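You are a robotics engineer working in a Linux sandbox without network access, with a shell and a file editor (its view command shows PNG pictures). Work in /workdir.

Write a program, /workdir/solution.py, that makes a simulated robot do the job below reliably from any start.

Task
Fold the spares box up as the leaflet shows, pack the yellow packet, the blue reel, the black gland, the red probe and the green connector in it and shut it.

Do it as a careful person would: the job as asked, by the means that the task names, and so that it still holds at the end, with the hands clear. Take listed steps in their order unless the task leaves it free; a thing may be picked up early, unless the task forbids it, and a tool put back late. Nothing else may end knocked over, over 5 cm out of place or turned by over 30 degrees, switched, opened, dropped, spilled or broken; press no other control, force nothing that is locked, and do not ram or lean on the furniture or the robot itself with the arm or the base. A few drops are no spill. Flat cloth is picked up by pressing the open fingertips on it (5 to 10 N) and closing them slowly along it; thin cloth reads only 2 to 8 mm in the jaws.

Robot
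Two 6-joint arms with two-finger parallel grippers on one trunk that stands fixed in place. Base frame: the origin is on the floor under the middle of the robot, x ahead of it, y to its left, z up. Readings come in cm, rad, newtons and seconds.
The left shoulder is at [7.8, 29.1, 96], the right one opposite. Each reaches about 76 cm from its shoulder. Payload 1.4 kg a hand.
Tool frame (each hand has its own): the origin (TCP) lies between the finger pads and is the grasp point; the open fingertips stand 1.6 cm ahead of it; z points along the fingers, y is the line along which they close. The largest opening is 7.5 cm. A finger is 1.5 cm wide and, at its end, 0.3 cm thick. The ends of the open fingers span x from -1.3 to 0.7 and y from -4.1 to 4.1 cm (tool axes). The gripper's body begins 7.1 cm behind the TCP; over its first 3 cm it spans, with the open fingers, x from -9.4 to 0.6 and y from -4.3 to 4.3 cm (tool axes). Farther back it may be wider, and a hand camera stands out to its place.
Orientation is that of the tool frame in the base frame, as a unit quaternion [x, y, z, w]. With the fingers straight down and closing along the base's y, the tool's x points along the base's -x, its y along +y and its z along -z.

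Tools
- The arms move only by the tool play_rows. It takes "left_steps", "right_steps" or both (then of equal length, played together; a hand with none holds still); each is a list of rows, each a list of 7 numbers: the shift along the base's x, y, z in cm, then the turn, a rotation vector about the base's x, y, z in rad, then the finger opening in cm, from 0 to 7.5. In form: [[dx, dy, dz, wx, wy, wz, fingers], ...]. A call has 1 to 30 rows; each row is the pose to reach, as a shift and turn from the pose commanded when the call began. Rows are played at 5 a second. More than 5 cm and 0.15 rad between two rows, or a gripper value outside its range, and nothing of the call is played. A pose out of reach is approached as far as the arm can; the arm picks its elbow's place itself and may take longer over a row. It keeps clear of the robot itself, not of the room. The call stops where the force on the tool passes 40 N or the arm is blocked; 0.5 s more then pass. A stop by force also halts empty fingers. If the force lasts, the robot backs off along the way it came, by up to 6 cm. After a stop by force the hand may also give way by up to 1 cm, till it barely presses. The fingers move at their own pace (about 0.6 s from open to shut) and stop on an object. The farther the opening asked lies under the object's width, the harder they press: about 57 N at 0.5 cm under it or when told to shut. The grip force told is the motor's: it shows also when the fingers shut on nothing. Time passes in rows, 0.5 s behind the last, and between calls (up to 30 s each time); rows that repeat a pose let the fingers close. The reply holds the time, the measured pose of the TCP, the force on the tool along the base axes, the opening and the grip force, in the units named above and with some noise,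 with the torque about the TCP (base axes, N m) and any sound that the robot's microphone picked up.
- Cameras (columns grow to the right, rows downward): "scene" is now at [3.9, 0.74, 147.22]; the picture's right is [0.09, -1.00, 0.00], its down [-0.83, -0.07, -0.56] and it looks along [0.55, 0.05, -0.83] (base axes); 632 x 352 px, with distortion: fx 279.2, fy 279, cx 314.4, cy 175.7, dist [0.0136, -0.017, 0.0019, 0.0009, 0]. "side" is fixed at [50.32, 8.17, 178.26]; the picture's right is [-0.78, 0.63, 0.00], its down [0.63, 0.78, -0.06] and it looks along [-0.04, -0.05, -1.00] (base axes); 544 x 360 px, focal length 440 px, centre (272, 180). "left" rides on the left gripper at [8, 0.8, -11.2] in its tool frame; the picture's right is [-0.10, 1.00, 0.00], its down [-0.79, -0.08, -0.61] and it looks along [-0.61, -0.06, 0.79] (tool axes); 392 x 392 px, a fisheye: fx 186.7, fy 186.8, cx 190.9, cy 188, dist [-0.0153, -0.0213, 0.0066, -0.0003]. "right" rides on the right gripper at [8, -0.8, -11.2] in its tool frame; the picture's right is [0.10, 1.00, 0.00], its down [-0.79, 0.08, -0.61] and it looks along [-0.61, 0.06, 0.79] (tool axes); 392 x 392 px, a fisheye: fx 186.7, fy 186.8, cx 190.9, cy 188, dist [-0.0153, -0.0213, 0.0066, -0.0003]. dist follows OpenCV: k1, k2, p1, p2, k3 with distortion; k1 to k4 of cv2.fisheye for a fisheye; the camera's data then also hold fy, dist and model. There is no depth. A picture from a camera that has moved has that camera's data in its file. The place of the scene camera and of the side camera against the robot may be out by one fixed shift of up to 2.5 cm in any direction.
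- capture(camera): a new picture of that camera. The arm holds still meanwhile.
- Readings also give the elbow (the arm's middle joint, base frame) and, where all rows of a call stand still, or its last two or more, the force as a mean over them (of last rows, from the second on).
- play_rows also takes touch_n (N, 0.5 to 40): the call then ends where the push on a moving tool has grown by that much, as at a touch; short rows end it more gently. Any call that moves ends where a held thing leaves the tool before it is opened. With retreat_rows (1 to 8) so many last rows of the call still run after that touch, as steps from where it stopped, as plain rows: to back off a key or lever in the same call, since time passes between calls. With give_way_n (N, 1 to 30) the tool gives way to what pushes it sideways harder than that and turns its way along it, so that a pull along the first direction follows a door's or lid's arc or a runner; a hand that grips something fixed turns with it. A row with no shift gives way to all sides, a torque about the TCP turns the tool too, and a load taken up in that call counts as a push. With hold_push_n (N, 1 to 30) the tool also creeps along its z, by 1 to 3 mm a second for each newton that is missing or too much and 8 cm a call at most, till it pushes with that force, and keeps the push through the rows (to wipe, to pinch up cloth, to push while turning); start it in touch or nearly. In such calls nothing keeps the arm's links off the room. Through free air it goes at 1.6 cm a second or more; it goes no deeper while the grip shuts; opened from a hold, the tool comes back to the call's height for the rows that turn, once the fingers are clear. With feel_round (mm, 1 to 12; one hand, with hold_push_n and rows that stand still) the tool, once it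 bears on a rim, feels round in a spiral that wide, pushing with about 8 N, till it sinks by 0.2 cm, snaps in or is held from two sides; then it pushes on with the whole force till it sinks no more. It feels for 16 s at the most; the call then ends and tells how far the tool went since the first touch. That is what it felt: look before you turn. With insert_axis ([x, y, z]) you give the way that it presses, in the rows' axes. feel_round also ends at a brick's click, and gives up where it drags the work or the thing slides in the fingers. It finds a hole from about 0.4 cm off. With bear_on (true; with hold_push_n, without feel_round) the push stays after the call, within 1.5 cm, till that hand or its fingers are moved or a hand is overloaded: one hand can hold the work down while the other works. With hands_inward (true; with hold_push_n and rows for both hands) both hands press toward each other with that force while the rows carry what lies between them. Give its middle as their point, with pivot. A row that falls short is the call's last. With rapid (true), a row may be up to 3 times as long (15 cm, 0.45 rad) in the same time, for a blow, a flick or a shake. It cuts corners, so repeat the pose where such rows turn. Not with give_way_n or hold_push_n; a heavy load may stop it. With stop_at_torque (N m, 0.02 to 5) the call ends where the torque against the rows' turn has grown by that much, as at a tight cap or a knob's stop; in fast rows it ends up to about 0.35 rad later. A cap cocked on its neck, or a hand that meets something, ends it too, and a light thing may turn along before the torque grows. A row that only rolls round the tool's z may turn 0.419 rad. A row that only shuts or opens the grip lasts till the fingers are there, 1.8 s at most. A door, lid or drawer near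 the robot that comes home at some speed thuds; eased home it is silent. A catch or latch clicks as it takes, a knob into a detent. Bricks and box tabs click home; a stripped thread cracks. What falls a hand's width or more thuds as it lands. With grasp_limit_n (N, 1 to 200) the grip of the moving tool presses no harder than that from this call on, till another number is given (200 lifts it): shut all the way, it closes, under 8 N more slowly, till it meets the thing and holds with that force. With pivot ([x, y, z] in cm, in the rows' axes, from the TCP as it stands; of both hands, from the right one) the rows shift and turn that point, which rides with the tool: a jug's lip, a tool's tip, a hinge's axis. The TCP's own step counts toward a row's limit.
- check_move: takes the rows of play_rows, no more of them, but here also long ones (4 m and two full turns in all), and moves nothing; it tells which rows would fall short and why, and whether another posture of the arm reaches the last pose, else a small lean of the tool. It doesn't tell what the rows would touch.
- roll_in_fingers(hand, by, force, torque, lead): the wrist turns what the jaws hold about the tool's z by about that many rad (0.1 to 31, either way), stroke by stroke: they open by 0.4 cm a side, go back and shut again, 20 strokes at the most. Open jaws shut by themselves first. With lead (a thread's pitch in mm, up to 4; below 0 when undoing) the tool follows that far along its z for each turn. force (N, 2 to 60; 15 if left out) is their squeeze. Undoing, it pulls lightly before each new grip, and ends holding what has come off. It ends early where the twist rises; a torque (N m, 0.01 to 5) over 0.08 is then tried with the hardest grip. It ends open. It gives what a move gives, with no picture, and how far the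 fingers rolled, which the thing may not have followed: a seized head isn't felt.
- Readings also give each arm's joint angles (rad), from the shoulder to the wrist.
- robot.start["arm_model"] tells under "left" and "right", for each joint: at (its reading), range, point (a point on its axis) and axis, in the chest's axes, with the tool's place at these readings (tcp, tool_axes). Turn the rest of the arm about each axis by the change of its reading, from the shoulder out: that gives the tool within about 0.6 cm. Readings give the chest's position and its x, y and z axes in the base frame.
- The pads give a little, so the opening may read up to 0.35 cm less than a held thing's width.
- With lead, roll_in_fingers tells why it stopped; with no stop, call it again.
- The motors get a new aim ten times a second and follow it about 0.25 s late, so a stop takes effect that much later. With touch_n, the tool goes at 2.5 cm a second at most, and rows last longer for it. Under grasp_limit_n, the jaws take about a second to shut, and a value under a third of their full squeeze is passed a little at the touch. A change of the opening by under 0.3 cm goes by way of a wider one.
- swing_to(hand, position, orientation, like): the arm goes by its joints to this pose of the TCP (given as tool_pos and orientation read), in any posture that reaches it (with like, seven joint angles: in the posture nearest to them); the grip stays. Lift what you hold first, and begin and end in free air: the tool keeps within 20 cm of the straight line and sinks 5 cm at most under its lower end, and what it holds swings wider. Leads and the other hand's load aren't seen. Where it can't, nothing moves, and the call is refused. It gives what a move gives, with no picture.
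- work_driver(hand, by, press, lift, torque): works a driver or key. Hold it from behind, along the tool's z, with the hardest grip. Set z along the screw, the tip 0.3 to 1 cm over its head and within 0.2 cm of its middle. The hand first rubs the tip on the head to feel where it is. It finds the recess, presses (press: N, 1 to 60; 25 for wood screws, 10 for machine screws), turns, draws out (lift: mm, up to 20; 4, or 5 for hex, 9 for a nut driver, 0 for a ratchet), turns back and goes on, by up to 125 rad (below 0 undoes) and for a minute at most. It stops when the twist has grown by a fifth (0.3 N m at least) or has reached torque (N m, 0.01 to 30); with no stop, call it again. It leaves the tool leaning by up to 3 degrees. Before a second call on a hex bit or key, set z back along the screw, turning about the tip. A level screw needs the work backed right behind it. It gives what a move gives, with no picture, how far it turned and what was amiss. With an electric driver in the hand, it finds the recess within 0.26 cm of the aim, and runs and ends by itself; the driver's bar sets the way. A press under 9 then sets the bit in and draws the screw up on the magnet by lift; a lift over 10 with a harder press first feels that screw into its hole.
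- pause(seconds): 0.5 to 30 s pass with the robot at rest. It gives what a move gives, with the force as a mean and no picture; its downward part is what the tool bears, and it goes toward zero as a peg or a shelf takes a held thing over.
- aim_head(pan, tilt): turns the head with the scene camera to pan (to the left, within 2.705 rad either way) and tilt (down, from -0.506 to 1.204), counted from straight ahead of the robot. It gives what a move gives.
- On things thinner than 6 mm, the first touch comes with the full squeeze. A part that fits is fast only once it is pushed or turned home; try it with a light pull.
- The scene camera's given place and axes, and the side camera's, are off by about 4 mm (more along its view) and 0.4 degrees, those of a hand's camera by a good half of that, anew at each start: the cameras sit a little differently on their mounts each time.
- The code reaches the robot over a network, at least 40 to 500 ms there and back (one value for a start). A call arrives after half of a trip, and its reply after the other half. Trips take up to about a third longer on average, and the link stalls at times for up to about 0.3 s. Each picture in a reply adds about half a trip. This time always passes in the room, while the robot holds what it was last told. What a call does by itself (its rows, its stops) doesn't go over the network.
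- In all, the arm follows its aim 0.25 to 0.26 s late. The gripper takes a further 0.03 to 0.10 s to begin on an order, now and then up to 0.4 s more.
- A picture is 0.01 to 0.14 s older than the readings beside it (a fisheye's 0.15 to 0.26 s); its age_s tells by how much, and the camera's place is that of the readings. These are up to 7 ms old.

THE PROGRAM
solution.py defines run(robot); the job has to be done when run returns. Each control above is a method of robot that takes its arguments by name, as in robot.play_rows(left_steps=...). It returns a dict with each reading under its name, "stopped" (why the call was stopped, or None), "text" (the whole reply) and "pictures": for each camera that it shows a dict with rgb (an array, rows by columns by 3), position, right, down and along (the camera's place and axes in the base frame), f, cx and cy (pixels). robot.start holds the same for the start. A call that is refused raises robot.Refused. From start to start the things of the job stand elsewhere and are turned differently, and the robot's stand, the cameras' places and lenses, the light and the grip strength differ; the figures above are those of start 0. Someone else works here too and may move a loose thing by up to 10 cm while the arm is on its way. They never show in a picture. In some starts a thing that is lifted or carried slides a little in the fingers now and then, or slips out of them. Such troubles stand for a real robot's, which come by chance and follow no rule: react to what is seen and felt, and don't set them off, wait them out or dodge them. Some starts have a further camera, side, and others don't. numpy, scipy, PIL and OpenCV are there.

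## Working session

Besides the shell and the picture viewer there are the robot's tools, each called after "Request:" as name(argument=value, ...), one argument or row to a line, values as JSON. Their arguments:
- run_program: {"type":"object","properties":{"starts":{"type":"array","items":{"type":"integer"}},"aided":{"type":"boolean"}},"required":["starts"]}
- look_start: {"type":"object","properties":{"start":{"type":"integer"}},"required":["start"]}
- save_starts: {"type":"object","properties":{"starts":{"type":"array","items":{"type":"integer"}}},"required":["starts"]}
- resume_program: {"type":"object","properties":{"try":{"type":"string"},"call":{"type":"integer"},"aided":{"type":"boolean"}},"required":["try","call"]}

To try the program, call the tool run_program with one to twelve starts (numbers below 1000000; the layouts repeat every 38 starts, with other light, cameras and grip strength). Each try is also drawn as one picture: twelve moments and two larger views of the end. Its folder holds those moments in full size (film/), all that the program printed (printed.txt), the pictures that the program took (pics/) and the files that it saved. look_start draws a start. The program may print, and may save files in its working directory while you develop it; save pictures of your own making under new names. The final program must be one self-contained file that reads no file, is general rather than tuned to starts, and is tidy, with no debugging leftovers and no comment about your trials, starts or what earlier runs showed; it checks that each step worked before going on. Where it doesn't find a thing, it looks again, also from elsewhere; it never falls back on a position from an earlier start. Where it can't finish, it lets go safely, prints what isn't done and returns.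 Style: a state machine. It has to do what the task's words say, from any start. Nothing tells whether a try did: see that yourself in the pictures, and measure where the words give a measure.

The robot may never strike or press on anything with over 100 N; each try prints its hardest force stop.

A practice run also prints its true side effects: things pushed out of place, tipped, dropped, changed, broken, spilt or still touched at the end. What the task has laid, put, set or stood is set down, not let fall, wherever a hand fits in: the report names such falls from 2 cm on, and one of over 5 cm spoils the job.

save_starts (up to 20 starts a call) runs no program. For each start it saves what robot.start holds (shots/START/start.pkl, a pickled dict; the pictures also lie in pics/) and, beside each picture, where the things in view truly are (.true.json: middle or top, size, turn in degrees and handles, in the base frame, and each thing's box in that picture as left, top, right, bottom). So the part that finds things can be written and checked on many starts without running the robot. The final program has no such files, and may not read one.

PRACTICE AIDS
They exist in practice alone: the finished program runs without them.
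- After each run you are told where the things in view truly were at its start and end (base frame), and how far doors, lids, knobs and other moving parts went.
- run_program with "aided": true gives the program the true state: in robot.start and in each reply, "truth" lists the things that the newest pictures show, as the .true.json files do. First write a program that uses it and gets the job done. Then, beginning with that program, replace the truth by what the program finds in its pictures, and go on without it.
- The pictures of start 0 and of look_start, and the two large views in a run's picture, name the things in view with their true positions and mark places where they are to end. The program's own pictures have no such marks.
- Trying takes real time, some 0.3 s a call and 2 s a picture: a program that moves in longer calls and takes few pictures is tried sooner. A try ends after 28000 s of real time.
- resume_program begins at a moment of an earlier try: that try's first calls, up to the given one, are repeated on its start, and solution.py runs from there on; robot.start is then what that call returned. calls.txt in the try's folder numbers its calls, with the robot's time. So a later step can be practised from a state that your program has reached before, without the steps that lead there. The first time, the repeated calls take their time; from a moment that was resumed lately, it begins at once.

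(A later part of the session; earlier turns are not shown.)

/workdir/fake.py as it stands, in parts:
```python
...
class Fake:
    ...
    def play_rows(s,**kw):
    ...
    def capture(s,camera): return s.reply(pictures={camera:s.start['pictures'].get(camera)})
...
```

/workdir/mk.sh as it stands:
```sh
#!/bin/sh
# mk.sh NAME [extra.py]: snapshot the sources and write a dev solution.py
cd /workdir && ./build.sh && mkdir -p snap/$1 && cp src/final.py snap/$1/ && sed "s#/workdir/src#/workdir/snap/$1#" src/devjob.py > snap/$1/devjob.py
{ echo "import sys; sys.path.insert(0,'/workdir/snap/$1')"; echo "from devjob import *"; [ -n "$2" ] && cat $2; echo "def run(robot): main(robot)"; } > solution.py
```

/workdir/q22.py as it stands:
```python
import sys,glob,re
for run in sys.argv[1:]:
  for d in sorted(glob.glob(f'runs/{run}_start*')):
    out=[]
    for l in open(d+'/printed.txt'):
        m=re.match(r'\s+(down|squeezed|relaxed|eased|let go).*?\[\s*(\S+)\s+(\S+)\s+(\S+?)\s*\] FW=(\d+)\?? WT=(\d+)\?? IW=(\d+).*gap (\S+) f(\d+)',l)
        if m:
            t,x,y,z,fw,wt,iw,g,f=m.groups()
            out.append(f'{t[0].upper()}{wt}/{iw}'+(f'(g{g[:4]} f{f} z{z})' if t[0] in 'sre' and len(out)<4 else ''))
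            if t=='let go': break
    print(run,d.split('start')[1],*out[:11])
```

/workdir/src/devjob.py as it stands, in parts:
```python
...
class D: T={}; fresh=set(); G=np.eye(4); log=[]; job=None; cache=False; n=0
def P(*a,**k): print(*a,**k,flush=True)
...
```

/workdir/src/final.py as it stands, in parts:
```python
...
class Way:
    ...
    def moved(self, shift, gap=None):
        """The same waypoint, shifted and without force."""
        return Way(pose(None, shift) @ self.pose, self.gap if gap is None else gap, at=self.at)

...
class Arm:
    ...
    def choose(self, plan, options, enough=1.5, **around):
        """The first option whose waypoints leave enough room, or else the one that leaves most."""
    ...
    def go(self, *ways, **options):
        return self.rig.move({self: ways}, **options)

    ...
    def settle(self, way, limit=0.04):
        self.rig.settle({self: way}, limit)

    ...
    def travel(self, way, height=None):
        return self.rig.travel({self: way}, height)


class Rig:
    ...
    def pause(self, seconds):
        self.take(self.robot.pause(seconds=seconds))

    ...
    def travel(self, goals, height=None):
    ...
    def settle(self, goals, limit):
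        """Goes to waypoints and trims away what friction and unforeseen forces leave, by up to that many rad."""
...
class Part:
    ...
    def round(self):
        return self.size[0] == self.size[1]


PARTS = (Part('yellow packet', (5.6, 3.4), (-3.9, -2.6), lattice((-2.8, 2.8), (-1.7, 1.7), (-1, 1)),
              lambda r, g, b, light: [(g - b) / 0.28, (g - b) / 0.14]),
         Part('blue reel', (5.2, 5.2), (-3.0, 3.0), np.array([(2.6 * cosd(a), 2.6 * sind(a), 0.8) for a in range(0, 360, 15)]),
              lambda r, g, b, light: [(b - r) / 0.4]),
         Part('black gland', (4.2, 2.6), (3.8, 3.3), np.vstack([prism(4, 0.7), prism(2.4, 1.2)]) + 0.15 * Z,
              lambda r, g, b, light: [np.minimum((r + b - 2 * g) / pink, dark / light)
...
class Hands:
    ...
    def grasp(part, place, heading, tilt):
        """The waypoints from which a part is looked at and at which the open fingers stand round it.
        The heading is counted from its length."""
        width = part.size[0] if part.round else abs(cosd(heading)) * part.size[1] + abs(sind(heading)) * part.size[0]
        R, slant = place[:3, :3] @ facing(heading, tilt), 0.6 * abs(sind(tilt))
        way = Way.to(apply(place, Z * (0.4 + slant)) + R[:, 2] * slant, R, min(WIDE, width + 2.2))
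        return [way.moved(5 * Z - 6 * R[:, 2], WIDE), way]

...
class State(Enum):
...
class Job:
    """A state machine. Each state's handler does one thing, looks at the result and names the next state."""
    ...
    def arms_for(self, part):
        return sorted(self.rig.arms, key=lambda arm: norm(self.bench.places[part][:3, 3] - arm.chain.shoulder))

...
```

```bash
cd /workdir && grep -h "pressed" runs/06[0-5]_start*/printed.txt | cut -c1-170 | head -30; grep -c . src/devjob.py; cat src/devjob.py | cut -c1-220
```

```text
     pressed [-7.1 -5.5  4.5] FW=90 WT=80 IW=101 LS=89 RS=89 LFE=90 RFE=90 @40.9,-0.2,182 t0 gap 0.95 f4 [-0.2, -0.4, 0.2] [0.0, -1.0, 10.8]
     pressed [-7.2 -5.9  4.9] FW=90 WT=67 IW=113 LS=88 RS=88 LFE=90 RFE=90 @39.3,0.0,181 t0 gap 0.89 f18 [-0.4, 0.2, -0.8] [-1.0, -3.0, 15.9]
     pressed [-7.2 -6.4  4.9] FW=90 WT=71 IW=109 LS=88 RS=88 LFE=90 RFE=90 @41.4,1.3,181 t0 gap 0.96 f8 [0.2, -0.8, -0.3] [0.0, -1.3, 14.3]
     pressed [-7.1 -6.1  4.9] FW=90 WT=66 IW=114 LS=88 RS=88 LFE=90 RFE=90 @38.9,0.2,181 t1 gap 0.82 f50 [1.1, 0.1, -1.0] [-1.2, -2.0, 11.7]
     pressed [-6.1 -5.6  4.5] FW=90 WT=71 IW=109 LS=89 RS=89 LFE=90 RFE=90 @40.8,-0.6,182 t0 gap 0.88 f20 [-0.9, 0.9, 0.3] [1.1, -1.6, 17.3]
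     pressed [-6.2 -5.2  4.6] FW=90 WT=80 IW=100 LS=89 RS=90 LFE=90 RFE=90 @40.9,0.2,182 t1 gap 0.94 f7 [0.0, -1.7, 0.8] [0.3, -1.6, 17.9]
     pressed [-7.  -5.5  4.5] FW=90 WT=80 IW=100 LS=89 RS=90 LFE=90 RFE=90 @41.1,0.2,181 t0 gap 0.96 f4 [-0.3, -1.4, 0.8] [0.6, -2.6, 16.9]
     pressed [-7.1 -5.7  4.5] FW=90 WT=80 IW=100 LS=89 RS=90 LFE=90 RFE=90 @40.7,-0.1,181 t0 gap 0.92 f7 [-1.0, -0.2, 0.4] [0.5, -2.1, 17.9]
     pressed [-4.  -3.4  0.2] FW=90 WT=73 IW=107 LS=90 RS=91 LFE=90 RFE=90 @42.1,1.9,183 t0 gap 0.93 f6 [0.3, 0.1, 0.6] [0.8, 0.1, 9.3]
     pressed [-7.2 -6.4  5. ] FW=90 WT=70 IW=110 LS=88 RS=89 LFE=90 RFE=90 @40.9,1.4,182 t0 gap 0.86 f28 [-0.6, 1.4, -0.5] [1.3, -1.0, 13.4]
     pressed [-4.4 -3.2  0.2] FW=90 WT=74 IW=106 LS=90 RS=91 LFE=90 RFE=90 @41.2,0.1,182 t0 gap 0.93 f6 [0.5, -1.4, 0.5] [0.1, 0.2, 9.4]
     pressed [-3.8 -3.3  0.1] FW=90 WT=71 IW=109 LS=89 RS=90 LFE=90 RFE=90 @41.8,-0.1,181 t0 gap 0.88 f20 [1.3, -0.6, -0.2] [-0.5, -0.7, 8.4]
     pressed [-2.6  2.4  8.9] FW=90 WT=73 IW=108 LS=88 RS=88 LFE=90 RFE=90 @39.9,-0.1,182 t0 gap 0.95 f4 [-0.2, 0.4, 0.0] [0.1, -0.4, 0.1]
     pressed [-6.3 -6.2  4.9] FW=90 WT=73 IW=107 LS=88 RS=88 LFE=90 RFE=90 @39.6,0.6,182 t0 gap 0.91 f22 [0.5, 0.0, 1.8] [0.9, -2.2, 18.1]
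     pressed [ 6.2 -6.4  4.9] FW=90 WT=70 IW=110 LS=90 RS=88 LFE=90 RFE=90 @40.1,-0.9,359 t0 gap 0.82 f53 [2.5, -0.2, 12.4] [-0.6, 0.4, 1.6]
     pressed [-5.8 -6.3  4.8] FW=90 WT=66 IW=114 LS=90 RS=90 LFE=90 RFE=90 @41.5,0.4,182 t0 gap 0.81 f55 [-0.2, -0.2, 2.9] [-0.5, -0.9, 17.0]
     pressed [-5.3 -3.8  0.2] FW=90 WT=81 IW=99 LS=89 RS=89 LFE=90 RFE=90 @40.5,1.0,181 t0 gap 0.93 f5 [-0.2, 0.3, 1.9] [0.8, 0.6, 8.8]
     pressed [-6.1 -6.1  4.7] FW=90 WT=81 IW=100 LS=89 RS=90 LFE=90 RFE=90 @40.5,1.0,182 t0 gap 0.95 f7 [0.7, 0.2, 1.2] [-1.1, -2.4, 16.9]
     pressed [-7.1 -6.2  4.8] FW=90 WT=76 IW=105 LS=89 RS=90 LFE=90 RFE=90 @40.5,0.1,181 t1 gap 0.93 f16 [-0.5, -0.7, 0.8] [0.4, -1.7, 17.7]
     pressed [-7.1 -6.   4.8] FW=90 WT=80 IW=100 LS=89 RS=89 LFE=90 RFE=90 @40.7,0.0,182 t0 gap 0.92 f7 [-0.8, 0.0, 1.1] [0.3, -1.5, 14.2]
     pressed [ 3.8 -3.5 -0. ] FW=90 WT=80 IW=100 LS=90 RS=90 LFE=90 RFE=90 @39.2,-6.6,359 t0 gap 0.92 f8 [2.7, -1.8, 10.2] [0.8, -0.3, 1.1]
     pressed [-6.9 -6.   4.1] FW=90 WT=71 IW=110 LS=88 RS=89 LFE=90 RFE=90 @41.5,-0.6,182 t0 gap 0.87 f26 [0.9, -0.2, 0.4] [0.2, 0.4, 15.8]
     pressed [-7.1 -5.9  4.4] FW=90 WT=78 IW=102 LS=90 RS=90 LFE=90 RFE=90 @41.3,0.0,181 t0 gap 0.91 f7 [0.6, 0.1, -0.1] [-0.1, -1.5, 17.0]
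146
"dev harness: truth overrides + logging"
import sys,os,time,pickle,traceback,zlib; sys.path.insert(0,'/workdir/src')
import final
from final import *
np.set_printoptions(precision=1,suppress=True,linewidth=200)
TN={h:'spares box '+h.replace('wing','lid wing').replace('flap','lid flap') for h in HINGES}
AB={h:''.join(w[0] for w in h.split()).upper() for h in HINGES}; AB['flap']='FL'; AB['lid']='LID'
KNOWN=set(pickle.load(open('/workdir/shots/0/start.pkl','rb')))|{'truth'}
START=int(os.getcwd().split('start')[-1].split('_')[0]) if 'start' in os.getcwd() else 33
class D: T={}; fresh=set(); G=np.eye(4); log=[]; job=None; cache=False; n=0
def P(*a,**k): print(*a,**k,flush=True)
_take=Rig.take
def take(s,r):
    D.n+=1
    for t in r.get('truth',[]): D.T[t['name']]=t; D.fresh.add(t['name'])
    odd=[k+': '+str(v)[:150] for k,v in r.items() if k not in KNOWN and 'mean' not in k and 'allow a turn' not in k and 'stop' not in k and k!='taken']
    if odd: P('   !',D.n,str(odd).split('can: ')[-1].replace('the arm would meet','meets').replace('(1 is at the shoulder)','')[:110])
    if r['stopped']: P('   STOP',D.n,r['stopped'][11:80],r['left_force'],r['right_force'])
    return _take(s,r)
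Rig.take=take
_move=Rig.move
def move(s,paths,*a,**k):
    err=None; D.moving=True
    try: return _move(s,paths,*a,**k)
    finally:
        fr=sys._getframe(1); names=[]
        while fr and len(names)<5: names.append(fr.f_code.co_name); fr=fr.f_back
        R=s.readings
        with open('trace.pkl','ab') as f: pickle.dump(dict(n=D.n,t=R['clock'],who=names,box=D.job.bench.box and D.job.bench.box.pose,k=k,text=R['text'][:0],stop=R['stopped'],
          arms={x.name:dict(goal=(paths[x][-1].pose,paths[x][-1].gap,paths[x][-1].push,paths[x][-1].at) if x in paths else None,pose=x.pose(paths[x][-1].push if x in paths else np.zeros(3)),cmd=x.command,read=x.reading()
Rig.move=move
def truebox():
    b=D.T['spares box']; yaw=b['yaw']; c=vec(*b['centre']); e=[]
    for n,y in (('lid flap',25.57),('lid',12.27),('inner wall',-12.93)):
        t=D.T.get('spares box '+n)
        if t and t['name'] in D.fresh:
            d=turn(Z,-yaw)@(vec(*t['pivot'])-c)
            if abs(d[1]-y)<.3: e.append((-d[0]/y,y*y))
    if e: yaw+=np.clip(np.degrees(sum(a*w for a,w in e)/(60+sum(w for a,w in e))),-.5,.5)
    return D.G@table_pose(c[0],c[1],yaw)
def trueangles():
    A={h:D.T[TN[h]]['now'] for h in HINGES if TN[h] in D.T}
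    for n,k,L in (('lid','back wall',5.12),('wall top','front wall',5.13)):
        if TN[k] not in D.fresh and TN[n] in D.fresh and 'spares box' in D.fresh:
            b=D.T['spares box']; d=turn(Z,-b['yaw'])@(vec(*D.T[TN[n]]['pivot'])-vec(*b['centre'])); A[k]=D.T[TN[k]]['now']=bearing((abs(d[1])-7.15,d[2]))
    return A
def angstr(names=HINGES):
    A=trueangles(); b=D.T.get('spares box')
    return ' '.join('%s=%.0f%s'%(AB[h],A[h],'' if TN[h] in D.fresh else '?') for h in names if h in A and abs(A[h])>1.5)+(' @%.1f,%.1f,%.0f t%s'%(*b['centre'][:2],b['yaw']%360,b['tilt']) if b else '')
def trueplace(part):
    t=D.T[part.name]; return D.G@table_pose(*t['centre'][:2],t['yaw']+90*(t['size'][0]<t['size'][1]))
_init=View.__init__
def init(s,p,arm): _init(s,p,arm); s.raw=p
View.__init__=init
def packv(v): return dict(pic={k:x for k,x in v.raw.items() if k!='rgb'},png=cv2.imencode('.png',v.raw['rgb'])[1],pose=v.pose,arm=v.arm and v.arm.name,tools=[a.pose() for a in D.job.rig.arms])
def log(kind,views,**k):
    with open('log.pkl','ab') as f: pickle.dump(dict(kind=kind,n=D.n,views=[packv(v) for v in views],T=dict(D.T),fresh=set(D.fresh),G=D.G,**k),f)
def snap(tag,names=HINGES,cams=(None,)):
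    D.fresh=set(); rig=D.job.rig
    views=[rig.view(c) for c in cams]
    log('snap',views,tag=tag,true=(truebox(),trueangles()))
    P('    ',tag,angstr(names),'gap %.2f f%.0f'%(D.job.hands.front_arm.gap,D.job.hands.front_arm.read('finger_force')),rig.left.read('force'),rig.right.read('force'))
_cal=Bench.calibrate
def calibrate(s,ov):
    f='/workdir/cal/new_%d.pkl'%START
    if os.path.exists(f) and D.cache:
        c=Calibration(s.rig,s.box); c.first_guess,e=pickle.load(open(f,'rb')); c.first_guess=Box(c.first_guess); c.misfits(e); s.box=c.box; ok=True
    else:
        ok=_cal(s,ov); c=D.cal
        P('cal',ok,list(Counter(o.view.arm and o.view.arm.name for o in c.outlines).values()),'rms %.2f'%np.mean([np.sqrt(np.mean(m**2)) for m in c.misfits(c.errors)[:-2]]),[m.round(1) for m in c.misfits(c.errors)[-2:]])
        if ok: pickle.dump((c.first_guess.pose,c.errors),open(f,'wb'))
    if 'spares box' in D.T:
        D.G=np.eye(4); D.G=s.box.pose@inverse(D.B0)
    P('table front %.1f left %.1f leaflet %.1f G'%(s.front_edge,s.left_edge,s.leaflet),(s.box.pose[:2,3]-D.B0[:2,3]) if 'spares box' in D.T else '','t=%.0f'%s.rig.readings['clock']); return ok
Bench.calibrate=calibrate
_ci=Calibration.__init__
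def ci(s,*a): _ci(s,*a); D.cal=s
Calibration.__init__=ci
_fb=Bench.find_blank
def fb(s):
    v=_fb(s)
    if 'spares box' in D.T: D.G=np.eye(4); D.B0=truebox()
    return v
Bench.find_blank=fb
_watch=Bench.watch
def watch(s,*a): D.fresh=set(); D.views=_watch(s,*a); return D.views
Bench.watch=watch
_measure=final.measure
def measure(views,box,hoped):
    new,share=_measure(views,box,hoped); msg=''
    if 'spares box' in D.T:
        A=trueangles(); T=truebox(); e=difference(T,new.pose); log('look',views,before=(box.pose,box.angles),hoped=hoped,true=(T,A),got=(new.pose,new.angles))
        names=[h for h in HINGES if h in hoped or abs(A.get(h,0)-new.angles[h])>9 and TN[h] in D.fresh]
        msg=' '.join('%s=%.0f/%.0f%s'%(AB[h],new.angles[h],A.get(h,0),'' if TN[h] in D.fresh else '?') for h in names)
        if norm(e[:3])>.45 or abs(e[5])>.025: msg+=' POSE %.1f %.1f %.1f'%(e[0],e[1],np.degrees(e[5]))
        if D.T['spares box']['tilt']>2: msg+=' TILT %d'%D.T['spares box']['tilt']
    else:
        log('look',views,before=(box.pose,box.angles),hoped=hoped,got=(new.pose,new.angles)); msg=' '.join('%s=%.0f'%(AB[h],new.angles[h]) for h in hoped)
    P('  look %.0fs'%D.job.rig.readings['clock'],msg,'@%.1f,%.1f,%.0f'%(*new.pose[:2,3],bearing(new.pose[:,0])%360),'share %.2f'%share*int(share<.6))
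    return new,share
final.measure=measure
def parterr(s,p):
    if p.name not in D.fresh: return ''
    e=inverse(trueplace(p))@s.places[p]; a=0 if p.round else (bearing(e[:,0])+90)%180-90
    return ' ERR %s %.1f %.1f %.0f'%(p.name[:3],*e[:2,3],a) if norm(e[:2,3])>.8 or abs(a)>12 else ''
_spot=Bench.spot
def spot(s,v,p,*a):
    r=_spot(s,v,p,*a); D.worth=r[0]; D.seen.append('%s%.2f'%(p.name[:3],r[0]))
    if v is not D.lastview: D.lastview=v; log('spot',[v],part=p.name,around=a[0],box=(s.box.pose,s.box.angles))
    return r
Bench.spot=spot; D.lastview=None; D.seen=[]
_fp=Bench.find_parts
def find_parts(s,parts):
    D.fresh=set(); D.seen=[]; first=not s.places
    try: _fp(s,parts)
    finally: P('  parts',*(D.seen if first or len(D.seen)>len(parts) else ()),*('%.0f,%.0f'%tuple(s.places[p][:2,3])+parterr(s,p) for p in parts if p in s.places))
Bench.find_parts=find_parts
_loc=Bench.locate
def locate(s,part,arm):
    D.fresh=set(); old=s.places[part]; r=_loc(s,part,arm); b=inverse(s.box.pose)@s.places[part]; moved=norm(old[:3,3]-s.places[part][:3,3])
    if D.worth<.65 or moved>1.2 or parterr(s,part) or norm(b[:2,3])<8: P('  locate %.2f moved %.1f box(%.1f %.1f %.0f)'%(D.worth,moved,*b[:2,3],bearing(b[:,0])),parterr(s,part))
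    return r
Bench.locate=locate
def traced(cls,name):
    f=getattr(cls,name)
    def g(s,*a,**k):
        P(name,*[x.name if hasattr(x,'name') else np.round(x,1) if isinstance(x,(float,np.floating)) else '' if isinstance(x,(Way,np.ndarray,cKDTree)) else x for x in a]); r=f(s,*a,**k)
        if isinstance(r,(bool,np.bool_)) and not r: P('   ->',r)
        return r
    setattr(cls,name,g)
for n in 'press_lid straddle_front drag pinch_up push_over fold_ear roll_front lock_front press_wall_top lift_lid raise_lid lower_lid tuck_flap pick put draw_closer'.split(): traced(Hands,n)
traced(Job,'recover'); traced(Job,'set_aside')
_choose=Arm.choose
def choose(s,plan,options,enough=1.5,**k):
    o,m=_choose(s,plan,options,enough,**k)
    if not k and (m<1 or len(o)>2): P('   <%s %s %.1f>'%(s.name,tuple(np.round(x,1).item() if not isinstance(x,str) else x for x in o),m))
    return o,m
Arm.choose=choose
def main(robot,cls=Job):
    t=time.time()
    for x in robot.start.get('truth',[]): D.T[x['name']]=x
    try: D.job=cls(robot); D.job.run()
    except Stuck as e: P('STUCK',e)
    except Exception: P(traceback.format_exc())
    P('FINAL',D.job.step.name,D.job.trouble,angstr())
    P('END sim %.0f real %.0f cpu %.0f'%(D.job.rig.readings['clock'],time.time()-t,time.process_time()),'\n'*3000)
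```

```bash
cd /workdir && python3 tr.py 068 105 380 412 | cut -c1-170; grep -n "" runs/068_start105/calls.txt | sed -n '1,3p;392,404p' | cut -c1-200
```

```text
380 l follow goal [ 4.   -6.05  1.15] is [ 3.94 -5.64  1.92] rot [ 2. -0.  1.] cmd 0.8/2 gap 0 0.91 51.9 F [ 3. -5.  5.] 
381 l follow goal [ 4.   -6.05  1.15] is [ 3.84 -6.04  1.54] rot [-0.  0.  0.] cmd 0.4/0 gap 0 0.83 51.0 F [0. 1. 4.] 
383 l follow goal [ 4.   -6.25  1.15] is [ 3.77 -6.04  1.48] rot [0. 0. 0.] cmd 0.5/1 gap 0.9 1.04 7.4 F [1. 0. 5.] 
385 l follow goal [ 4.   -6.25  1.15] is [ 3.73 -5.94  1.5 ] rot [ 1.  1. -0.] cmd 4.2/7 gap 0.9 1.03 6.7 F [-0. -0. 11.] 
387 l follow goal [ 4.  -5.6  1.3] is [ 3.9  -5.54  1.64] rot [0. 0. 0.] cmd 0.4/0 gap 2.2 2.22 0.1 F [ 0. -1. -1.] 
388 l follow goal [ 4.   -6.05  1.15] is [ 3.87 -5.63  2.05] rot [2. 0. 1.] cmd 1.0/2 gap 0 0.91 51.3 F [ 3. -5.  5.] 
389 l follow goal [ 4.   -6.05  1.15] is [ 3.73 -6.04  1.68] rot [-0.  0.  0.] cmd 0.6/1 gap 0 0.83 50.6 F [1. 0. 5.] 
391 l follow goal [ 4.   -6.25  1.15] is [ 3.67 -6.11  1.6 ] rot [0. 1. 0.] cmd 0.6/1 gap 0.8 1.0 9.8 F [ 0. -2.  5.] 
393 l follow goal [ 4.   -6.25  1.15] is [ 3.61 -6.01  1.62] rot [0. 1. 0.] cmd 4.3/7 gap 0.8 0.99 9.0 F [ 0.  0. 10.] 
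395 l follow goal [ 4.  -5.6  1.3] is [ 4.38 -5.14  1.36] rot [ 1. -1. -0.] cmd 0.6/2 gap 2.2 2.2 1.2 F [ 1.  1. -0.] 
396 l follow goal [ 4.   -6.05  1.15] is [ 4.43 -5.67  1.64] rot [ 2. -1.  1.] cmd 0.7/3 gap 0 0.95 51.4 F [ 3. -5.  5.] 
397 l follow goal [ 4.   -6.05  1.15] is [ 4.33 -6.08  1.45] rot [-0. -1.  0.] cmd 0.4/1 gap 0 0.84 46.2 F [ 1. -0.  4.] 
399 l follow goal [ 4.   -6.25  1.15] is [ 4.05 -6.1   1.43] rot [ 0. -0. -0.] cmd 0.3/0 gap 0.9 1.02 7.0 F [ 2. -0.  4.] 
401 l follow goal [ 4.   -6.25  1.15] is [ 3.98 -5.99  1.43] rot [ 0. -0. -0.] cmd 4.0/7 gap 0.9 1.01 6.4 F [ 1. -0. 10.] 
403 l follow goal [ 4.  -5.6  1.3] is [ 4.07 -5.64  1.24] rot [ 0. -0. -0.] cmd 0.1/0 gap 2.2 2.23 0.1 F [ 0. -0. -0.] 
404 l follow goal [ 4.  -3.5  2. ] is [ 3.95 -3.25  1.88] rot [ 0. -0. -0.] cmd 0.3/0 gap 6.5 6.48 0.4 F [-1.  2. -0.] 
405 l follow goal [ 4.  -3.5  2. ] is [ 3.95 -3.25  1.89] rot [ 0. -0. -0.] cmd 0.3/0 gap 6.5 6.48 0.1 F [-1.  0. -1.] 
406 l follow goal [ 4.3 -3.5  2.6] is [ 3.99 -3.18  2.62] rot [ 1.  0. -0.] cmd 0.5/1 gap 6.5 6.48 0.2 F [-1.  1. -1.] 
407 l follow goal [ 7.  -3.5  9. ] is [ 7.09 -3.48  8.56] rot [ 0. -0. -0.] cmd 0.4/0 gap 6.5 6.48 0.1 F [-1.  2. -2.] 
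409 r follow goal [0.31 6.39 7.56] is [0.35 6.43 7.15] rot [ 0. -0. -0.] cmd 0.4/0 gap None 0.09 0.0 F [-1. -0. -1.] 
410 l travel goal [  4.67 -22.27  20.  ] is [  4.81 -22.27  19.73] rot [-0. -0. -0.] cmd 0.3/0 gap None 6.48 0.0 F [0. 0. 0.] 
410 r travel goal [ 7.32 29.66 20.  ] is [ 7.14 29.72 19.74] rot [ 0. -0.  0.] cmd 0.3/0 gap None 0.09 0.0 F [-1.  0.  0.] 
1:1 1.1 s aim_head
2:2 2.2 s play_rows
3:3 3.0 s swing_to
392:392 802.3 s capture
393:393 804.6 s play_rows
394:394 804.8 s capture
395:395 806.7 s play_rows
396:396 808.4 s play_rows
397:397 810.2 s play_rows
398:398 810.3 s capture
399:399 812.1 s play_rows
400:400 812.2 s capture
401:401 814.7 s play_rows
402:402 814.8 s capture
403:403 816.7 s play_rows
404:404 818.1 s play_rows
```

```bash
cd /workdir && cp solution.py snap/i/solution_dev.py && cat > solution.py <<'E'
import numpy as np
def run(robot):
    t0=[0]
    def rd(r): return '%.2f/%.0f'%(r['left_finger_gap'],r['left_finger_force'])
    def g(x,n=1,**k):
        r=robot.play_rows(left_steps=[[0,0,0,0,0,0,x]]*n,**k); d=r['clock']-t0[0]; t0[0]=r['clock']; return r,d
    def wt():
        r=robot.capture(camera='scene'); T={t['name']:t for t in r.get('truth',[])}; t0[0]=r['clock']
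        return 'WT%s/%s'%tuple(T.get('spares box '+n,{}).get('now') for n in ('wall top','inner wall'))
    def seq(*orders,n=1,pauses=2,**k):
        out=[]
        for x in orders:
            r,d=g(x,n,**k); out.append('>%.2f (%.1fs) %s%s'%(x,d,rd(r),' click' if 'click' in r.get('heard','') else ''))
            if x>0:
                for _ in range(pauses):
                    r=robot.pause(seconds=.5); t0[0]=r['clock']; out.append(rd(r))
        print(*out,wt(),flush=True)
    print(rd(robot.start),wt())
    for x in (.5,.6,.7,.75,.8,.82,.85,.88,.88,.9,.9,.95,1.0,1.1,1.2): seq(0,x)
    print('two steps')
    for x in (.85,.9): seq(0,.52,x)
    print('from open')
    for x in (.9,.85,.8,.7,.6): seq(1.6,x,pauses=1)
    print('limit')
    for f in (10,15,20,30): g(1.6,grasp_limit_n=200); seq(0,n=6,grasp_limit_n=f)
    g(0,3,grasp_limit_n=200)
    for f in (20,10,5): seq(0,n=4,grasp_limit_n=200); seq(0,n=4,grasp_limit_n=f)
E
```

```text
(no output)
```

Request:
resume_program(
  try="068_start105",
  call=381,
  aided=true,
)

```text
start 105: the program crashed; ended at 786 s after 1 calls; force stops 0; side effects: spares box is still touched; spares box right front ear is still touched; picture: runs/069_start105/film.png
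truly, at the start (base frame, cm): spares box middle [45.7, -9.7, 72.1], turned -173.0 degrees; yellow packet middle [57.2, 13.2, 73.0], turned -139.0 degrees; spares box inside top [45.7, -9.8, 72.3], turned -173.0 degrees; blue reel middle [60.9, 21.1, 72.9], turned 78.0 degrees; black gland middle [39.0, 24.4, 73.1], turned 165.0 degrees; red probe middle [62.6, -42.2, 73.0], turned -105.0 degrees; green connector middle [33.2, -25.1, 73.0], turned -71.0 degrees; spares box right back ear middle [35.3, -20.7, 72.1], turned to 0.0 degrees (shut 90.0, open 0.0); spares box right side middle [34.1, -11.1, 72.1], turned to 0.0 degrees (shut 90.0, open 0.0); spares box back wall middle [46.9, -19.3, 72.1], turned to -0.0 degrees (shut 90.0, open 0.0); spares box right lid wing middle [37.5, -30.0, 72.1], turned to 0.0 degrees (shut 90.0, open 0.0); spares box right front ear middle [32.9, -1.4, 72.1], turned to -0.0 degrees (shut 90.0, open 0.0); spares box lid middle [48.0, -28.4, 72.1], turned to -0.0 degrees (shut 90.0, open 0.0); spares box front wall middle [44.5, 0.0, 72.1], turned to -0.0 degrees (shut 90.0, open 0.0); spares box wall top middle [44.2, 2.9, 72.1], turned to -0.0 degrees (shut 90.0, open 0.0); spares box left back ear middle [58.5, -17.9, 72.1], turned to 0.0 degrees (shut 90.0, open 0.0)
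truly, at the end (base frame, cm): spares box middle [41.7, -0.1, 72.1], turned 179.0 degrees; yellow packet middle [52.2, 24.9, 73.0], turned 175.0 degrees; spares box inside top [41.7, -0.3, 72.3], turned 179.0 degrees; blue reel middle [60.9, 21.1, 72.9], turned 78.0 degrees; black gland middle [46.1, 27.9, 73.1], turned 15.0 degrees; red probe middle [62.6, -42.2, 73.0], turned -105.0 degrees; green connector middle [34.9, -40.5, 73.0], turned 159.0 degrees; spares box right front ear middle [35.0, 7.0, 75.3], turned to 86.8 degrees (shut 90.0, open 0.0); spares box back wall middle [41.5, -9.8, 72.1], turned to 0.2 degrees (shut 90.0, open 0.0); spares box right back ear middle [34.7, -6.5, 75.2], turned to 95.1 degrees (shut 90.0, open 0.0); spares box front wall middle [41.9, 9.6, 72.2], turned to -0.0 degrees (shut 90.0, open 0.0); spares box left back ear middle [48.0, -6.8, 74.8], turned to 94.2 degrees (shut 90.0, open 0.0); spares box right side middle [32.0, 0.1, 74.7], turned to 78.1 degrees (shut 90.0, open 0.0); spares box wall top middle [42.0, 12.5, 72.2], turned to 12.0 degrees (shut 90.0, open 0.0); spares box inner wall middle [42.0, 15.3, 72.9], turned to 1.1 degrees (shut 90.0, open 0.0); spares box left side middle [50.9, -0.3, 74.7], turned to 87.8 degrees (shut 90.0, open 0.0)
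truly, parts that move: spares box right back ear turns from 90 (shut) to 0 (open) degrees: 0 at the start, -27.2 to 172 on the way, 95.1 at the end; spares box right side turns from 90 (shut) to 0 (open) degrees: 0 at the start, 0 to 147.7 on the way, 78.1 at the end; spares box back wall turns from 90 (shut) to 0 (open) degrees: -0 at the start, -0.8 to 2.6 on the way, 0.2 at the end; spares box right lid wing turns from 90 (shut) to 0 (open) degrees: 0 at the start, 0 to 0.3 on the way, 0.3 at the end; spares box right front ear turns from 90 (shut) to 0 (open) degrees: -0 at the start, -26.8 to 172 on the way, 86.8 at the end; spares box lid turns from 90 (shut) to 0 (open) degrees: -0 at the start, -0.1 to 0.1 on the way, -0.1 at the end; spares box front wall turns from 90 (shut) to 0 (open) degrees: -0 at the start, -0.1 to 0.4 on the way, -0 at the end; spares box wall top turns from 90 (shut) to 0 (open) degrees: -0 at the start, -0.1 to 12.1 on the way, 12 at the end
Traceback (most recent call last):
  File "solution.py", line 18, in run
    print(rd(robot.start),wt())
                          ~~^^
  File "solution.py", line 8, in wt
    r=robot.capture(camera='scene'); T={t['name']:t for t in r.get('truth',[])}; t0[0]=r['clock']
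                                                                                       ~^^^^^^^^^
KeyError: 'clock'
```

```bash
cd /workdir && cat > x5.py <<'E'
D.cache=True
def probe(robot,name):
    t0=[0]
    def rd(r): return '%.2f/%.0f'%(r[name+'_finger_gap'],r[name+'_finger_force'])
    def g(x,n=1,**k):
        r=robot.play_rows(**{name+'_steps':[[0,0,0,0,0,0,x]]*n},**k); d=r['clock']-t0[0]; t0[0]=r['clock']; return r,d
    W=np.mean([g(0,3,grasp_limit_n=200)[0][name+'_finger_gap'] for _ in range(4)]); P('W',round(W,3))
    def seq(*orders,n=1,pauses=2,**k):
        out=[]
        for x in orders:
            r,d=g(0 if x is None else float(W+x),n,**k); out.append('>%s (%.1fs) %s%s'%(x,d,rd(r),' STOP' if r['stopped'] else ''))
            if x is not None or k:
                for _ in range(pauses):
                    r=robot.pause(seconds=.5); t0[0]=r['clock']; out.append(rd(r))
        P(*out)
    for x in (-.45,-.35,-.25,-.15,-.05,0,.05,.05,.1,.15,.25,.35): seq(None,x)
    P('two steps')
    for x in (0,.05): seq(None,-.33,x)
    P('from open')
    for x in (.1,0,-.05,-.1,-.2): seq(.8,x,pauses=1)
    P('limit')
    for f in (8,12,20,30): g(float(W+.8),grasp_limit_n=200); seq(None,n=6,grasp_limit_n=f)
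    for f in (20,10,5): seq(None,n=4,grasp_limit_n=200,pauses=0); seq(None,n=4,grasp_limit_n=f)
def clear(s):
    part=PARTS[4]; arm=s.arms_for(part)[0]; h=s.hands
    grip,_=arm.choose(partial(h.grasp,part,s.bench.places[part]),product((0,180),(10,25)),1)
    above,way=h.grasp(part,s.bench.places[part],*grip); arm.travel(above); arm.settle(way.moved(3*Z)); arm.go(way,step=1.2)
    probe(s.rig.robot,arm.name); return State.DONE
Job.clear=clear
E
./mk.sh i x5.py
```

```text
(no output)
```

Request:
run_program(
  starts=[105,76],
  aided=true,
)

```text
start 105: the program ran to its end; ended at 159 s after 132 calls; force stops 0; side effects: spare strip is still touched; picture: runs/070_start105/film.png
truly, at the start (base frame, cm): spares box middle [45.7, -9.7, 72.1], turned -173.0 degrees; yellow packet middle [57.2, 13.2, 73.0], turned -139.0 degrees; spares box inside top [45.7, -9.8, 72.3], turned -173.0 degrees; blue reel middle [60.9, 21.1, 72.9], turned 78.0 degrees; black gland middle [39.0, 24.4, 73.1], turned 165.0 degrees; red probe middle [62.6, -42.2, 73.0], turned -105.0 degrees; green connector middle [33.2, -25.1, 73.0], turned -71.0 degrees; spares box right back ear middle [35.3, -20.7, 72.1], turned to 0.0 degrees (shut 90.0, open 0.0); spares box right side middle [34.1, -11.1, 72.1], turned to 0.0 degrees (shut 90.0, open 0.0); spares box back wall middle [46.9, -19.3, 72.1], turned to -0.0 degrees (shut 90.0, open 0.0); spares box right lid wing middle [37.5, -30.0, 72.1], turned to 0.0 degrees (shut 90.0, open 0.0); spares box right front ear middle [32.9, -1.4, 72.1], turned to -0.0 degrees (shut 90.0, open 0.0); spares box lid middle [48.0, -28.4, 72.1], turned to -0.0 degrees (shut 90.0, open 0.0); spares box front wall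 middle [44.5, 0.0, 72.1], turned to -0.0 degrees (shut 90.0, open 0.0); spares box wall top middle [44.2, 2.9, 72.1], turned to -0.0 degrees (shut 90.0, open 0.0); spares box left back ear middle [58.5, -17.9, 72.1], turned to 0.0 degrees (shut 90.0, open 0.0)
truly, at the end (base frame, cm): spares box middle [45.7, -9.7, 72.1], turned -173.0 degrees; yellow packet middle [57.2, 13.2, 73.0], turned -139.0 degrees; spares box inside top [45.7, -9.8, 72.3], turned -173.0 degrees; blue reel middle [60.9, 21.1, 72.9], turned 78.0 degrees; black gland middle [39.0, 24.4, 73.1], turned 165.0 degrees; red probe middle [62.6, -42.2, 73.0], turned -105.0 degrees; green connector middle [32.9, -25.2, 73.1], turned -72.0 degrees; spares box right back ear middle [35.3, -20.7, 72.1], turned to 0.0 degrees (shut 90.0, open 0.0); spares box right lid wing middle [37.5, -30.0, 72.1], turned to 0.0 degrees (shut 90.0, open 0.0); spares box right side middle [34.1, -11.1, 72.1], turned to 0.0 degrees (shut 90.0, open 0.0); spares box back wall middle [46.9, -19.3, 72.1], turned to -0.0 degrees (shut 90.0, open 0.0); spares box lid middle [48.0, -28.4, 72.1], turned to -0.0 degrees (shut 90.0, open 0.0); spares box lid flap middle [49.0, -37.1, 72.1], turned to 0.0 degrees (shut 90.0, open 0.0); spares box right front ear middle [32.9, -1.4, 72.1], turned to -0.0 degrees (shut 90.0, open 0.0); spares box left lid wing middle [58.6, -27.5, 72.1], turned to 0.0 degrees (shut 90.0, open 0.0); spares box left back ear middle [58.5, -17.9, 72.1], turned to 0.0 degrees (shut 90.0, open 0.0)
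truly, parts that move: spares box right back ear turns from 90 (shut) to 0 (open) degrees: 0 at the start, 0 to 0 on the way, 0 at the end; spares box right side turns from 90 (shut) to 0 (open) degrees: 0 at the start, 0 to 0 on the way, 0 at the end; spares box back wall turns from 90 (shut) to 0 (open) degrees: -0 at the start, -0 to -0 on the way, -0 at the end; spares box right lid wing turns from 90 (shut) to 0 (open) degrees: 0 at the start, 0 to 0 on the way, 0 at the end; spares box right front ear turns from 90 (shut) to 0 (open) degrees: -0 at the start, -0 to -0 on the way, -0 at the end; spares box lid turns from 90 (shut) to 0 (open) degrees: -0 at the start, -0 to -0 on the way, -0 at the end; spares box front wall turns from 90 (shut) to 0 (open) degrees: -0 at the start, -0 to -0 on the way, -0 at the end; spares box wall top turns from 90 (shut) to 0 (open) degrees: -0 at the start, -0 to -0 on the way, -0 at the end

start 76: the program ran to its end; ended at 185 s after 135 calls; force stops 0; side effects: spare strip is still touched; picture: runs/070_start76/film.png
truly, at the start (base frame, cm): spares box middle [45.8, 1.1, 72.1], turned 172.0 degrees; yellow packet middle [36.3, 29.6, 73.0], turned 146.0 degrees; spares box inside top [45.8, 1.0, 72.3], turned 172.0 degrees; blue reel middle [48.0, 29.8, 72.9], turned -139.0 degrees; black gland middle [63.4, 19.1, 73.1], turned -82.0 degrees; red probe middle [74.2, -30.2, 73.0], turned -85.0 degrees; green connector middle [64.9, -28.4, 73.0], turned -136.0 degrees; surge arrester socket middle [42.0, -58.5, 74.3], turned -83.0 degrees; spares box right front ear middle [35.7, 12.5, 72.1], turned to -0.0 degrees (shut 90.0, open 0.0); black plug-in fuse middle [40.0, -66.0, 73.1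], turned -86.0 degrees; spares box right side middle [34.2, 2.9, 72.1], turned to 0.0 degrees (shut 90.0, open 0.0); spares box front wall middle [47.2, 10.7, 72.1], turned to -0.0 degrees (shut 90.0, open 0.0); spares box wall top middle [47.7, 13.6, 72.1], turned to -0.0 degrees (shut 90.0, open 0.0); spares box inner wall middle [48.1, 16.4, 72.1], turned to -0.0 degrees (shut 90.0, open 0.0); black fuse holder middle [55.0, -60.5, 75.1], turned -94.0 degrees; red plug-in fuse middle [40.0, -72.0, 73.1], turned -98.0 degrees
truly, at the end (base frame, cm): spares box middle [45.8, 1.1, 72.1], turned 172.0 degrees; yellow packet middle [36.3, 29.6, 73.0], turned 146.0 degrees; spares box inside top [45.8, 1.0, 72.3], turned 172.0 degrees; blue reel middle [48.0, 29.8, 72.9], turned -139.0 degrees; black gland middle [63.4, 19.1, 73.1], turned -82.0 degrees; red probe middle [74.2, -30.2, 73.0], turned -85.0 degrees; green connector middle [65.0, -27.4, 73.1], turned -136.0 degrees; spares box left lid wing middle [53.5, -19.5, 72.1], turned to 0.0 degrees (shut 90.0, open 0.0); spares box left back ear middle [56.0, -10.2, 72.1], turned to 0.0 degrees (shut 90.0, open 0.0); spares box lid flap middle [41.7, -26.2, 72.1], turned to 0.0 degrees (shut 90.0, open 0.0); spares box lid middle [43.0, -17.6, 72.1], turned to -0.0 degrees (shut 90.0, open 0.0); spares box back wall middle [44.4, -8.5, 72.1], turned to -0.0 degrees (shut 90.0, open 0.0); spares box left side middle [57.4, -0.6, 72.1], turned to 0.0 degrees (shut 90.0, open 0.0); black fuse holder middle [55.0, -60.5, 75.1], turned -94.0 degrees; spares box right lid wing middle [32.5, -16.3, 72.1], turned to 0.0 degrees (shut 90.0, open 0.0); folding leaflet middle [82.0, 0.7, 85.3], turned -97.0 degrees
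truly, parts that move: spares box right front ear turns from 90 (shut) to 0 (open) degrees: -0 at the start, -0 to -0 on the way, -0 at the end; spares box right side turns from 90 (shut) to 0 (open) degrees: 0 at the start, 0 to 0 on the way, 0 at the end; spares box front wall turns from 90 (shut) to 0 (open) degrees: -0 at the start, -0 to -0 on the way, -0 at the end; spares box wall top turns from 90 (shut) to 0 (open) degrees: -0 at the start, -0 to -0 on the way, -0 at the end; spares box inner wall turns from 90 (shut) to 0 (open) degrees: -0 at the start, -0 to -0 on the way, -0 at the end; spares box lid flap turns from 90 (shut) to 0 (open) degrees: 0 at the start, 0 to 0 on the way, 0 at the end; spares box right lid wing turns from 90 (shut) to 0 (open) degrees: 0 at the start, 0 to 0 on the way, 0 at the end; spares box lid turns from 90 (shut) to 0 (open) degrees: -0 at the start, -0 to -0 on the way, -0 at the end
```

```bash
cd /workdir; sed -n '/^W /,/^FINAL/p' runs/070_start105/printed.txt | cut -c1-150; sed -n '/^W /,/^FINAL/p' runs/070_start76/printed.txt | cut -c1-150
```

```text
W 1.4
>None (0.8s) 1.40/51 >-0.45 (1.4s) 1.42/32 1.42/31 1.42/32
>None (1.3s) 1.43/51 >-0.35 (0.8s) 1.45/27 1.45/27 1.45/26
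>None (1.0s) 1.41/51 >-0.25 (1.3s) 1.48/18 1.48/18 1.48/17
>None (0.8s) 1.42/51 >-0.15 (1.4s) 1.46/13 1.46/13 1.46/13
>None (1.0s) 1.41/50 >-0.05 (1.3s) 1.49/8 1.49/8 1.49/8
>None (0.8s) 1.40/51 >0 (1.3s) 1.48/4 1.48/3 1.48/4
>None (1.0s) 1.41/43 >0.05 (1.4s) 1.48/2 1.48/2 1.48/2
>None (0.8s) 1.41/44 >0.05 (1.3s) 1.50/4 1.50/4 1.50/4
>None (1.3s) 1.43/43 >0.1 (1.4s) 1.49/1 1.49/1 1.49/1
>None (1.0s) 1.42/41 >0.15 (1.2s) 1.57/0 1.57/0 1.57/0
>None (1.1s) 1.41/51 >0.25 (1.2s) 1.68/0 1.68/0 1.68/0
>None (1.0s) 1.41/51 >0.35 (1.4s) 1.73/0 1.73/0 1.73/0
two steps
>None (1.0s) 1.42/51 >-0.33 (0.8s) 1.47/22 1.47/22 1.47/23 >0 (1.3s) 1.45/15 1.48/6 1.48/6
>None (1.1s) 1.41/51 >-0.33 (1.3s) 1.44/22 1.44/22 1.44/22 >0.05 (2.2s) 1.49/4 1.49/3 1.49/4
from open
>0.8 (1.0s) 2.19/0 2.19/0 >0.1 (0.8s) 1.51/0 1.51/0
>0.8 (0.8s) 2.21/0 2.21/0 >0 (1.0s) 1.52/5 1.52/5
>0.8 (1.1s) 2.17/0 2.17/0 >-0.05 (1.6s) 1.47/6 1.47/6
>0.8 (1.3s) 2.19/0 2.19/0 >-0.1 (0.8s) 1.50/10 1.50/9
>0.8 (1.0s) 2.19/0 2.19/0 >-0.2 (1.0s) 1.47/14 1.47/15
limit
>None (2.5s) 1.46/10 1.46/10 1.46/11
>None (2.4s) 1.47/14 1.47/15 1.47/15
>None (2.5s) 1.42/20 1.42/19 1.42/19
>None (2.0s) 1.44/26 1.44/26 1.44/26
>None (1.4s) 1.39/51
>None (1.4s) 1.44/23 1.44/22 1.44/22
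>None (1.4s) 1.41/51
>None (1.4s) 1.45/14 1.45/13 1.45/13
>None (1.5s) 1.39/52
>None (1.4s) 1.48/9 1.48/8 1.48/8
FINAL CLEAR None  @45.7,-9.7,187 t0
W 1.43
>None (1.0s) 1.43/57 >-0.45 (1.0s) 1.44/35 1.44/35 1.44/35
>None (1.5s) 1.43/57 >-0.35 (1.4s) 1.47/30 1.47/30 1.47/30
>None (1.0s) 1.39/57 >-0.25 (1.4s) 1.47/20 1.47/19 1.47/19
>None (1.2s) 1.40/57 >-0.15 (1.0s) 1.45/15 1.45/14 1.45/15
>None (1.1s) 1.38/57 >-0.05 (1.0s) 1.38/57 1.38/57 1.38/57
>None (1.0s) 1.38/57 >0 (1.5s) 1.49/5 1.49/5 1.49/5
>None (1.0s) 1.43/52 >0.05 (1.5s) 1.53/0 1.53/0 1.53/0
>None (1.4s) 1.43/49 >0.05 (1.5s) 1.50/2 1.50/2 1.50/2
>None (1.2s) 1.41/51 >0.1 (1.4s) 1.55/0 1.55/0 1.55/0
>None (1.2s) 1.41/57 >0.15 (1.5s) 1.59/0 1.59/0 1.59/0
>None (1.2s) 1.42/57 >0.25 (1.6s) 1.72/0 1.72/0 1.72/0
>None (1.2s) 1.43/57 >0.35 (1.5s) 1.81/0 1.81/0 1.79/0
two steps
>None (1.2s) 1.41/57 >-0.33 (1.5s) 1.43/24 1.43/25 1.43/25 >0 (1.4s) 1.50/3 1.50/3 1.50/3
>None (1.1s) 1.39/49 >-0.33 (1.1s) 1.44/25 1.44/24 1.44/24 >0.05 (1.5s) 1.49/0 1.49/0 1.49/0
from open
>0.8 (1.2s) 2.21/0 2.21/0 >0.1 (1.0s) 1.50/0 1.50/0
>0.8 (1.1s) 2.22/0 2.22/0 >0 (1.2s) 1.47/5 1.47/5
>0.8 (1.2s) 2.18/0 2.18/0 >-0.05 (1.3s) 1.48/6 1.48/6
>0.8 (1.2s) 2.16/0 2.16/0 >-0.1 (1.2s) 1.46/10 1.46/11
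>0.8 (1.2s) 2.28/0 2.28/0 >-0.2 (1.2s) 1.43/18 1.43/17
limit
>None (2.5s) 1.47/7 1.47/8 1.47/7
>None (2.6s) 1.49/12 1.49/11 1.49/12
>None (2.6s) 1.46/16 1.46/16 1.46/16
>None (2.4s) 1.44/28 1.44/28 1.44/28
>None (1.6s) 1.40/57
>None (1.6s) 1.44/23 1.44/23 1.44/23
>None (1.6s) 1.39/57
>None (2.0s) 1.48/11 1.48/12 1.48/12
>None (1.6s) 1.42/57
>None (2.1s) 1.50/6 1.50/6 1.50/6
FINAL CLEAR None  @45.8,1.1,172 t0
```

```bash
cd /workdir
sed -n '1,200p' runs/068_start85/printed.txt | grep -v "^ *$" | grep -v "^  parts\|^pick\|^put\|^set_aside\|locate\|squeezed\|relaxed\|eased\|let go\|  down\|rolled" | cut -c1-110 | head -120
```

```text
cal True [3, 12, 12] rms 0.38 [array([-0.1]), array([2.8])]
table front 26.0 left 50.5 leaflet 66.0 G [-0.  -0.7] t=205
  look 288s  @48.9,9.7,185 
drag 
  look 317s  @39.7,5.8,187 
pinch_up left wall top 0 0
   <left (1, 0, 0) 4.5>
  look 343s WT=3/1 @39.7,5.8,187 
pinch_up left wall top 2.7 1
   <left (1, 0, 0) 4.5>
  look 373s WT=1/1 @39.7,5.8,187 
pinch_up left wall top 1.2 2
   <left (1, 0, 0) 4.5>
  look 404s WT=2/1 @39.8,6.0,187 
pinch_up left wall top 1.5 3
   <left (1, 0, 0) 4.6>
  look 434s WT=2/1 @39.8,6.2,187 
pinch_up left wall top 2.3 4
   <left (1, 0, 0) 4.7>
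  look 465s WT=1/1 @39.8,6.2,187 
pinch_up left wall top 0.8 5
   <left (1, 0, 0) 4.7>
  look 490s WT=4/2 @39.8,6.4,187 
pinch_up left wall top 3.5 6
   <left (1, 0, 0) 4.8>
  look 516s WT=3/2 @39.8,6.2,187 
pinch_up left wall top 3.4 7
   <left (1, 0, 0) 4.7>
  look 548s WT=4/4 @39.9,6.1,187 
pinch_up left wall top 3.6 8
   <left (1, 0, 0) 4.6>
  look 579s WT=11/5 @39.9,6.1,187 
pinch_up left left side 0 0
   <left (1, 0, 4) 2.9>
  look 604s LS=0/0? @40.0,6.1,187 
pinch_up left left side 0.2 1
   <left (1, 0, 4) 2.8>
  look 631s LS=2/2? @40.3,6.2,186 
drag 
  look 657s  @38.6,5.1,187 
pinch_up left left side 2.5 2
   <left (1, 0, 2) 2.0>
   STOP 333 row 5 (left hand): the force on the tool passed its limit at 40 N (th [1.9, -1.1, 0.8] [-0.6, -0.7
recover
  look 685s LS=2/2 @38.8,5.1,187 
pinch_up left left side 2.2 3
   <left (1, 0, 2) 2.4>
  look 711s LS=22/22? @38.7,5.0,187 
pinch_up left right side 0 0
   <left (-1, -10, 4) 1.1>
  look 740s RS=2/0? @38.5,5.0,187 
pinch_up left right side 2.2 1
   <left (-1, -10, 4) 1.0>
  look 767s RS=21/22? @38.5,5.0,186 
pinch_up left right side 21.2 2
   <left (-1, -20, 4) 2.1>
  look 793s RS=42/40? @38.8,5.1,186 
push_over left left side 152 15.5 15.3
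   <left (0, 18, -90) 2.3>
  look 841s LS=84/85? LFE=-4/-4 LBE=-2/-5? @38.7,5.1,186 
push_over right right side 152 15.5 15.3
   <right (0, 18, -90) 1.1>
  look 882s RS=88/88? RFE=-11/-13 RBE=-11/-13 @38.8,5.1,187 
drag 
  look 909s  @40.0,0.5,180 
fold_ear right left back ear
   <right (30, -3, 90, 0) 2.5>
fold_ear right right back ear
   <right (30, 12, 0, 0) 2.1>
  look 962s WT=12/5 LS=86/85? LBE=90/93? RS=88/88? RBE=88/92? @40.4,0.7,181 
fold_ear left left front ear
   <left (30, 5, 90, 0) 1.3>
fold_ear left right front ear
   <left (30, 12, 0, 0) 0.1>
  look 1026s WT=12/5 LS=86/86? LFE=94/93 RS=88/89? RFE=94/93 @40.4,0.7,182 
roll_front
     upright [ 3.7 -7.4  3.9] [ 3.7 -5.4  5.3] FW=91 WT=44 IW=36 LS=86 RS=89 LFE=93? RFE=93 @40.4,1.5,181 t0 g
lock_front
   ! 528 ['heard: click, click']
  look 1090s FW=90/90 WT=84/81 IW=97/98 @40.4,0.7,182 
pinch_up right left wing 0 0
   <right (1, 0, 0) 3.9>
   STOP 551 row 10 (right hand): the arm was blocked (hand on something outside); [0.0, 0.1, 0.9] [0.8, -0.2, 
recover
  look 1140s LW=-1/0 @40.2,0.8,180 
pinch_up right left wing 0 1
   <right (1, 0, 0) 4.2>
   STOP 575 row 10 (right hand): the arm was blocked (hand on something outside); [-0.7, 0.6, -0.3] [0.4, 0.6,
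recover
  look 1186s LW=-0/1 @40.2,0.8,180 
pinch_up right left wing 0 2
   <right (1, 0, 0) 4.2>
   STOP 599 row 10 (right hand): the arm was blocked (hand on something outside); [0.6, -0.1, -0.4] [0.1, 0.1,
recover
  look 1233s LW=2/3 @40.0,0.7,179 
pinch_up right left wing 1.8 3
   <right (1, 0, 0) 4.2>
   STOP 623 row 10 (right hand): the arm was blocked (hand on something outside); [-0.5, -0.5, 0.1] [-0.1, -0.
recover
  look 1280s LW=22/23 @40.1,0.7,179 
pinch_up right right wing 0 0
   <right (-1, 10, -1.5) 0.4>
  look 1320s RW=12/14 @40.0,0.7,179 
pinch_up right right wing 11.7 1
   <right (-1, 10, -1.5) 0.7>
  look 1359s RW=32/33 @39.9,0.7,179 
pinch_up right flap 0 0
   <right (-1, 0, 0) 3.7>
  look 1389s FL=8/8 @40.0,0.6,179 
pinch_up right flap 7.8 1
   <right (-1, 0, 0) 3.8>
  look 1419s FL=24/26 @39.9,0.7,179 
push_over right left wing 165 15 12
   <right (0, 18, -90) 2.1>
  look 1476s LW=100/103 @40.0,0.8,178 
push_over right right wing 165 15 12
   <right (0, 28, -90) 1.8>
  look 1519s RW=37/34 @39.4,1.5,192 
drag 
  look 1545s  @39.8,0.1,185 
```

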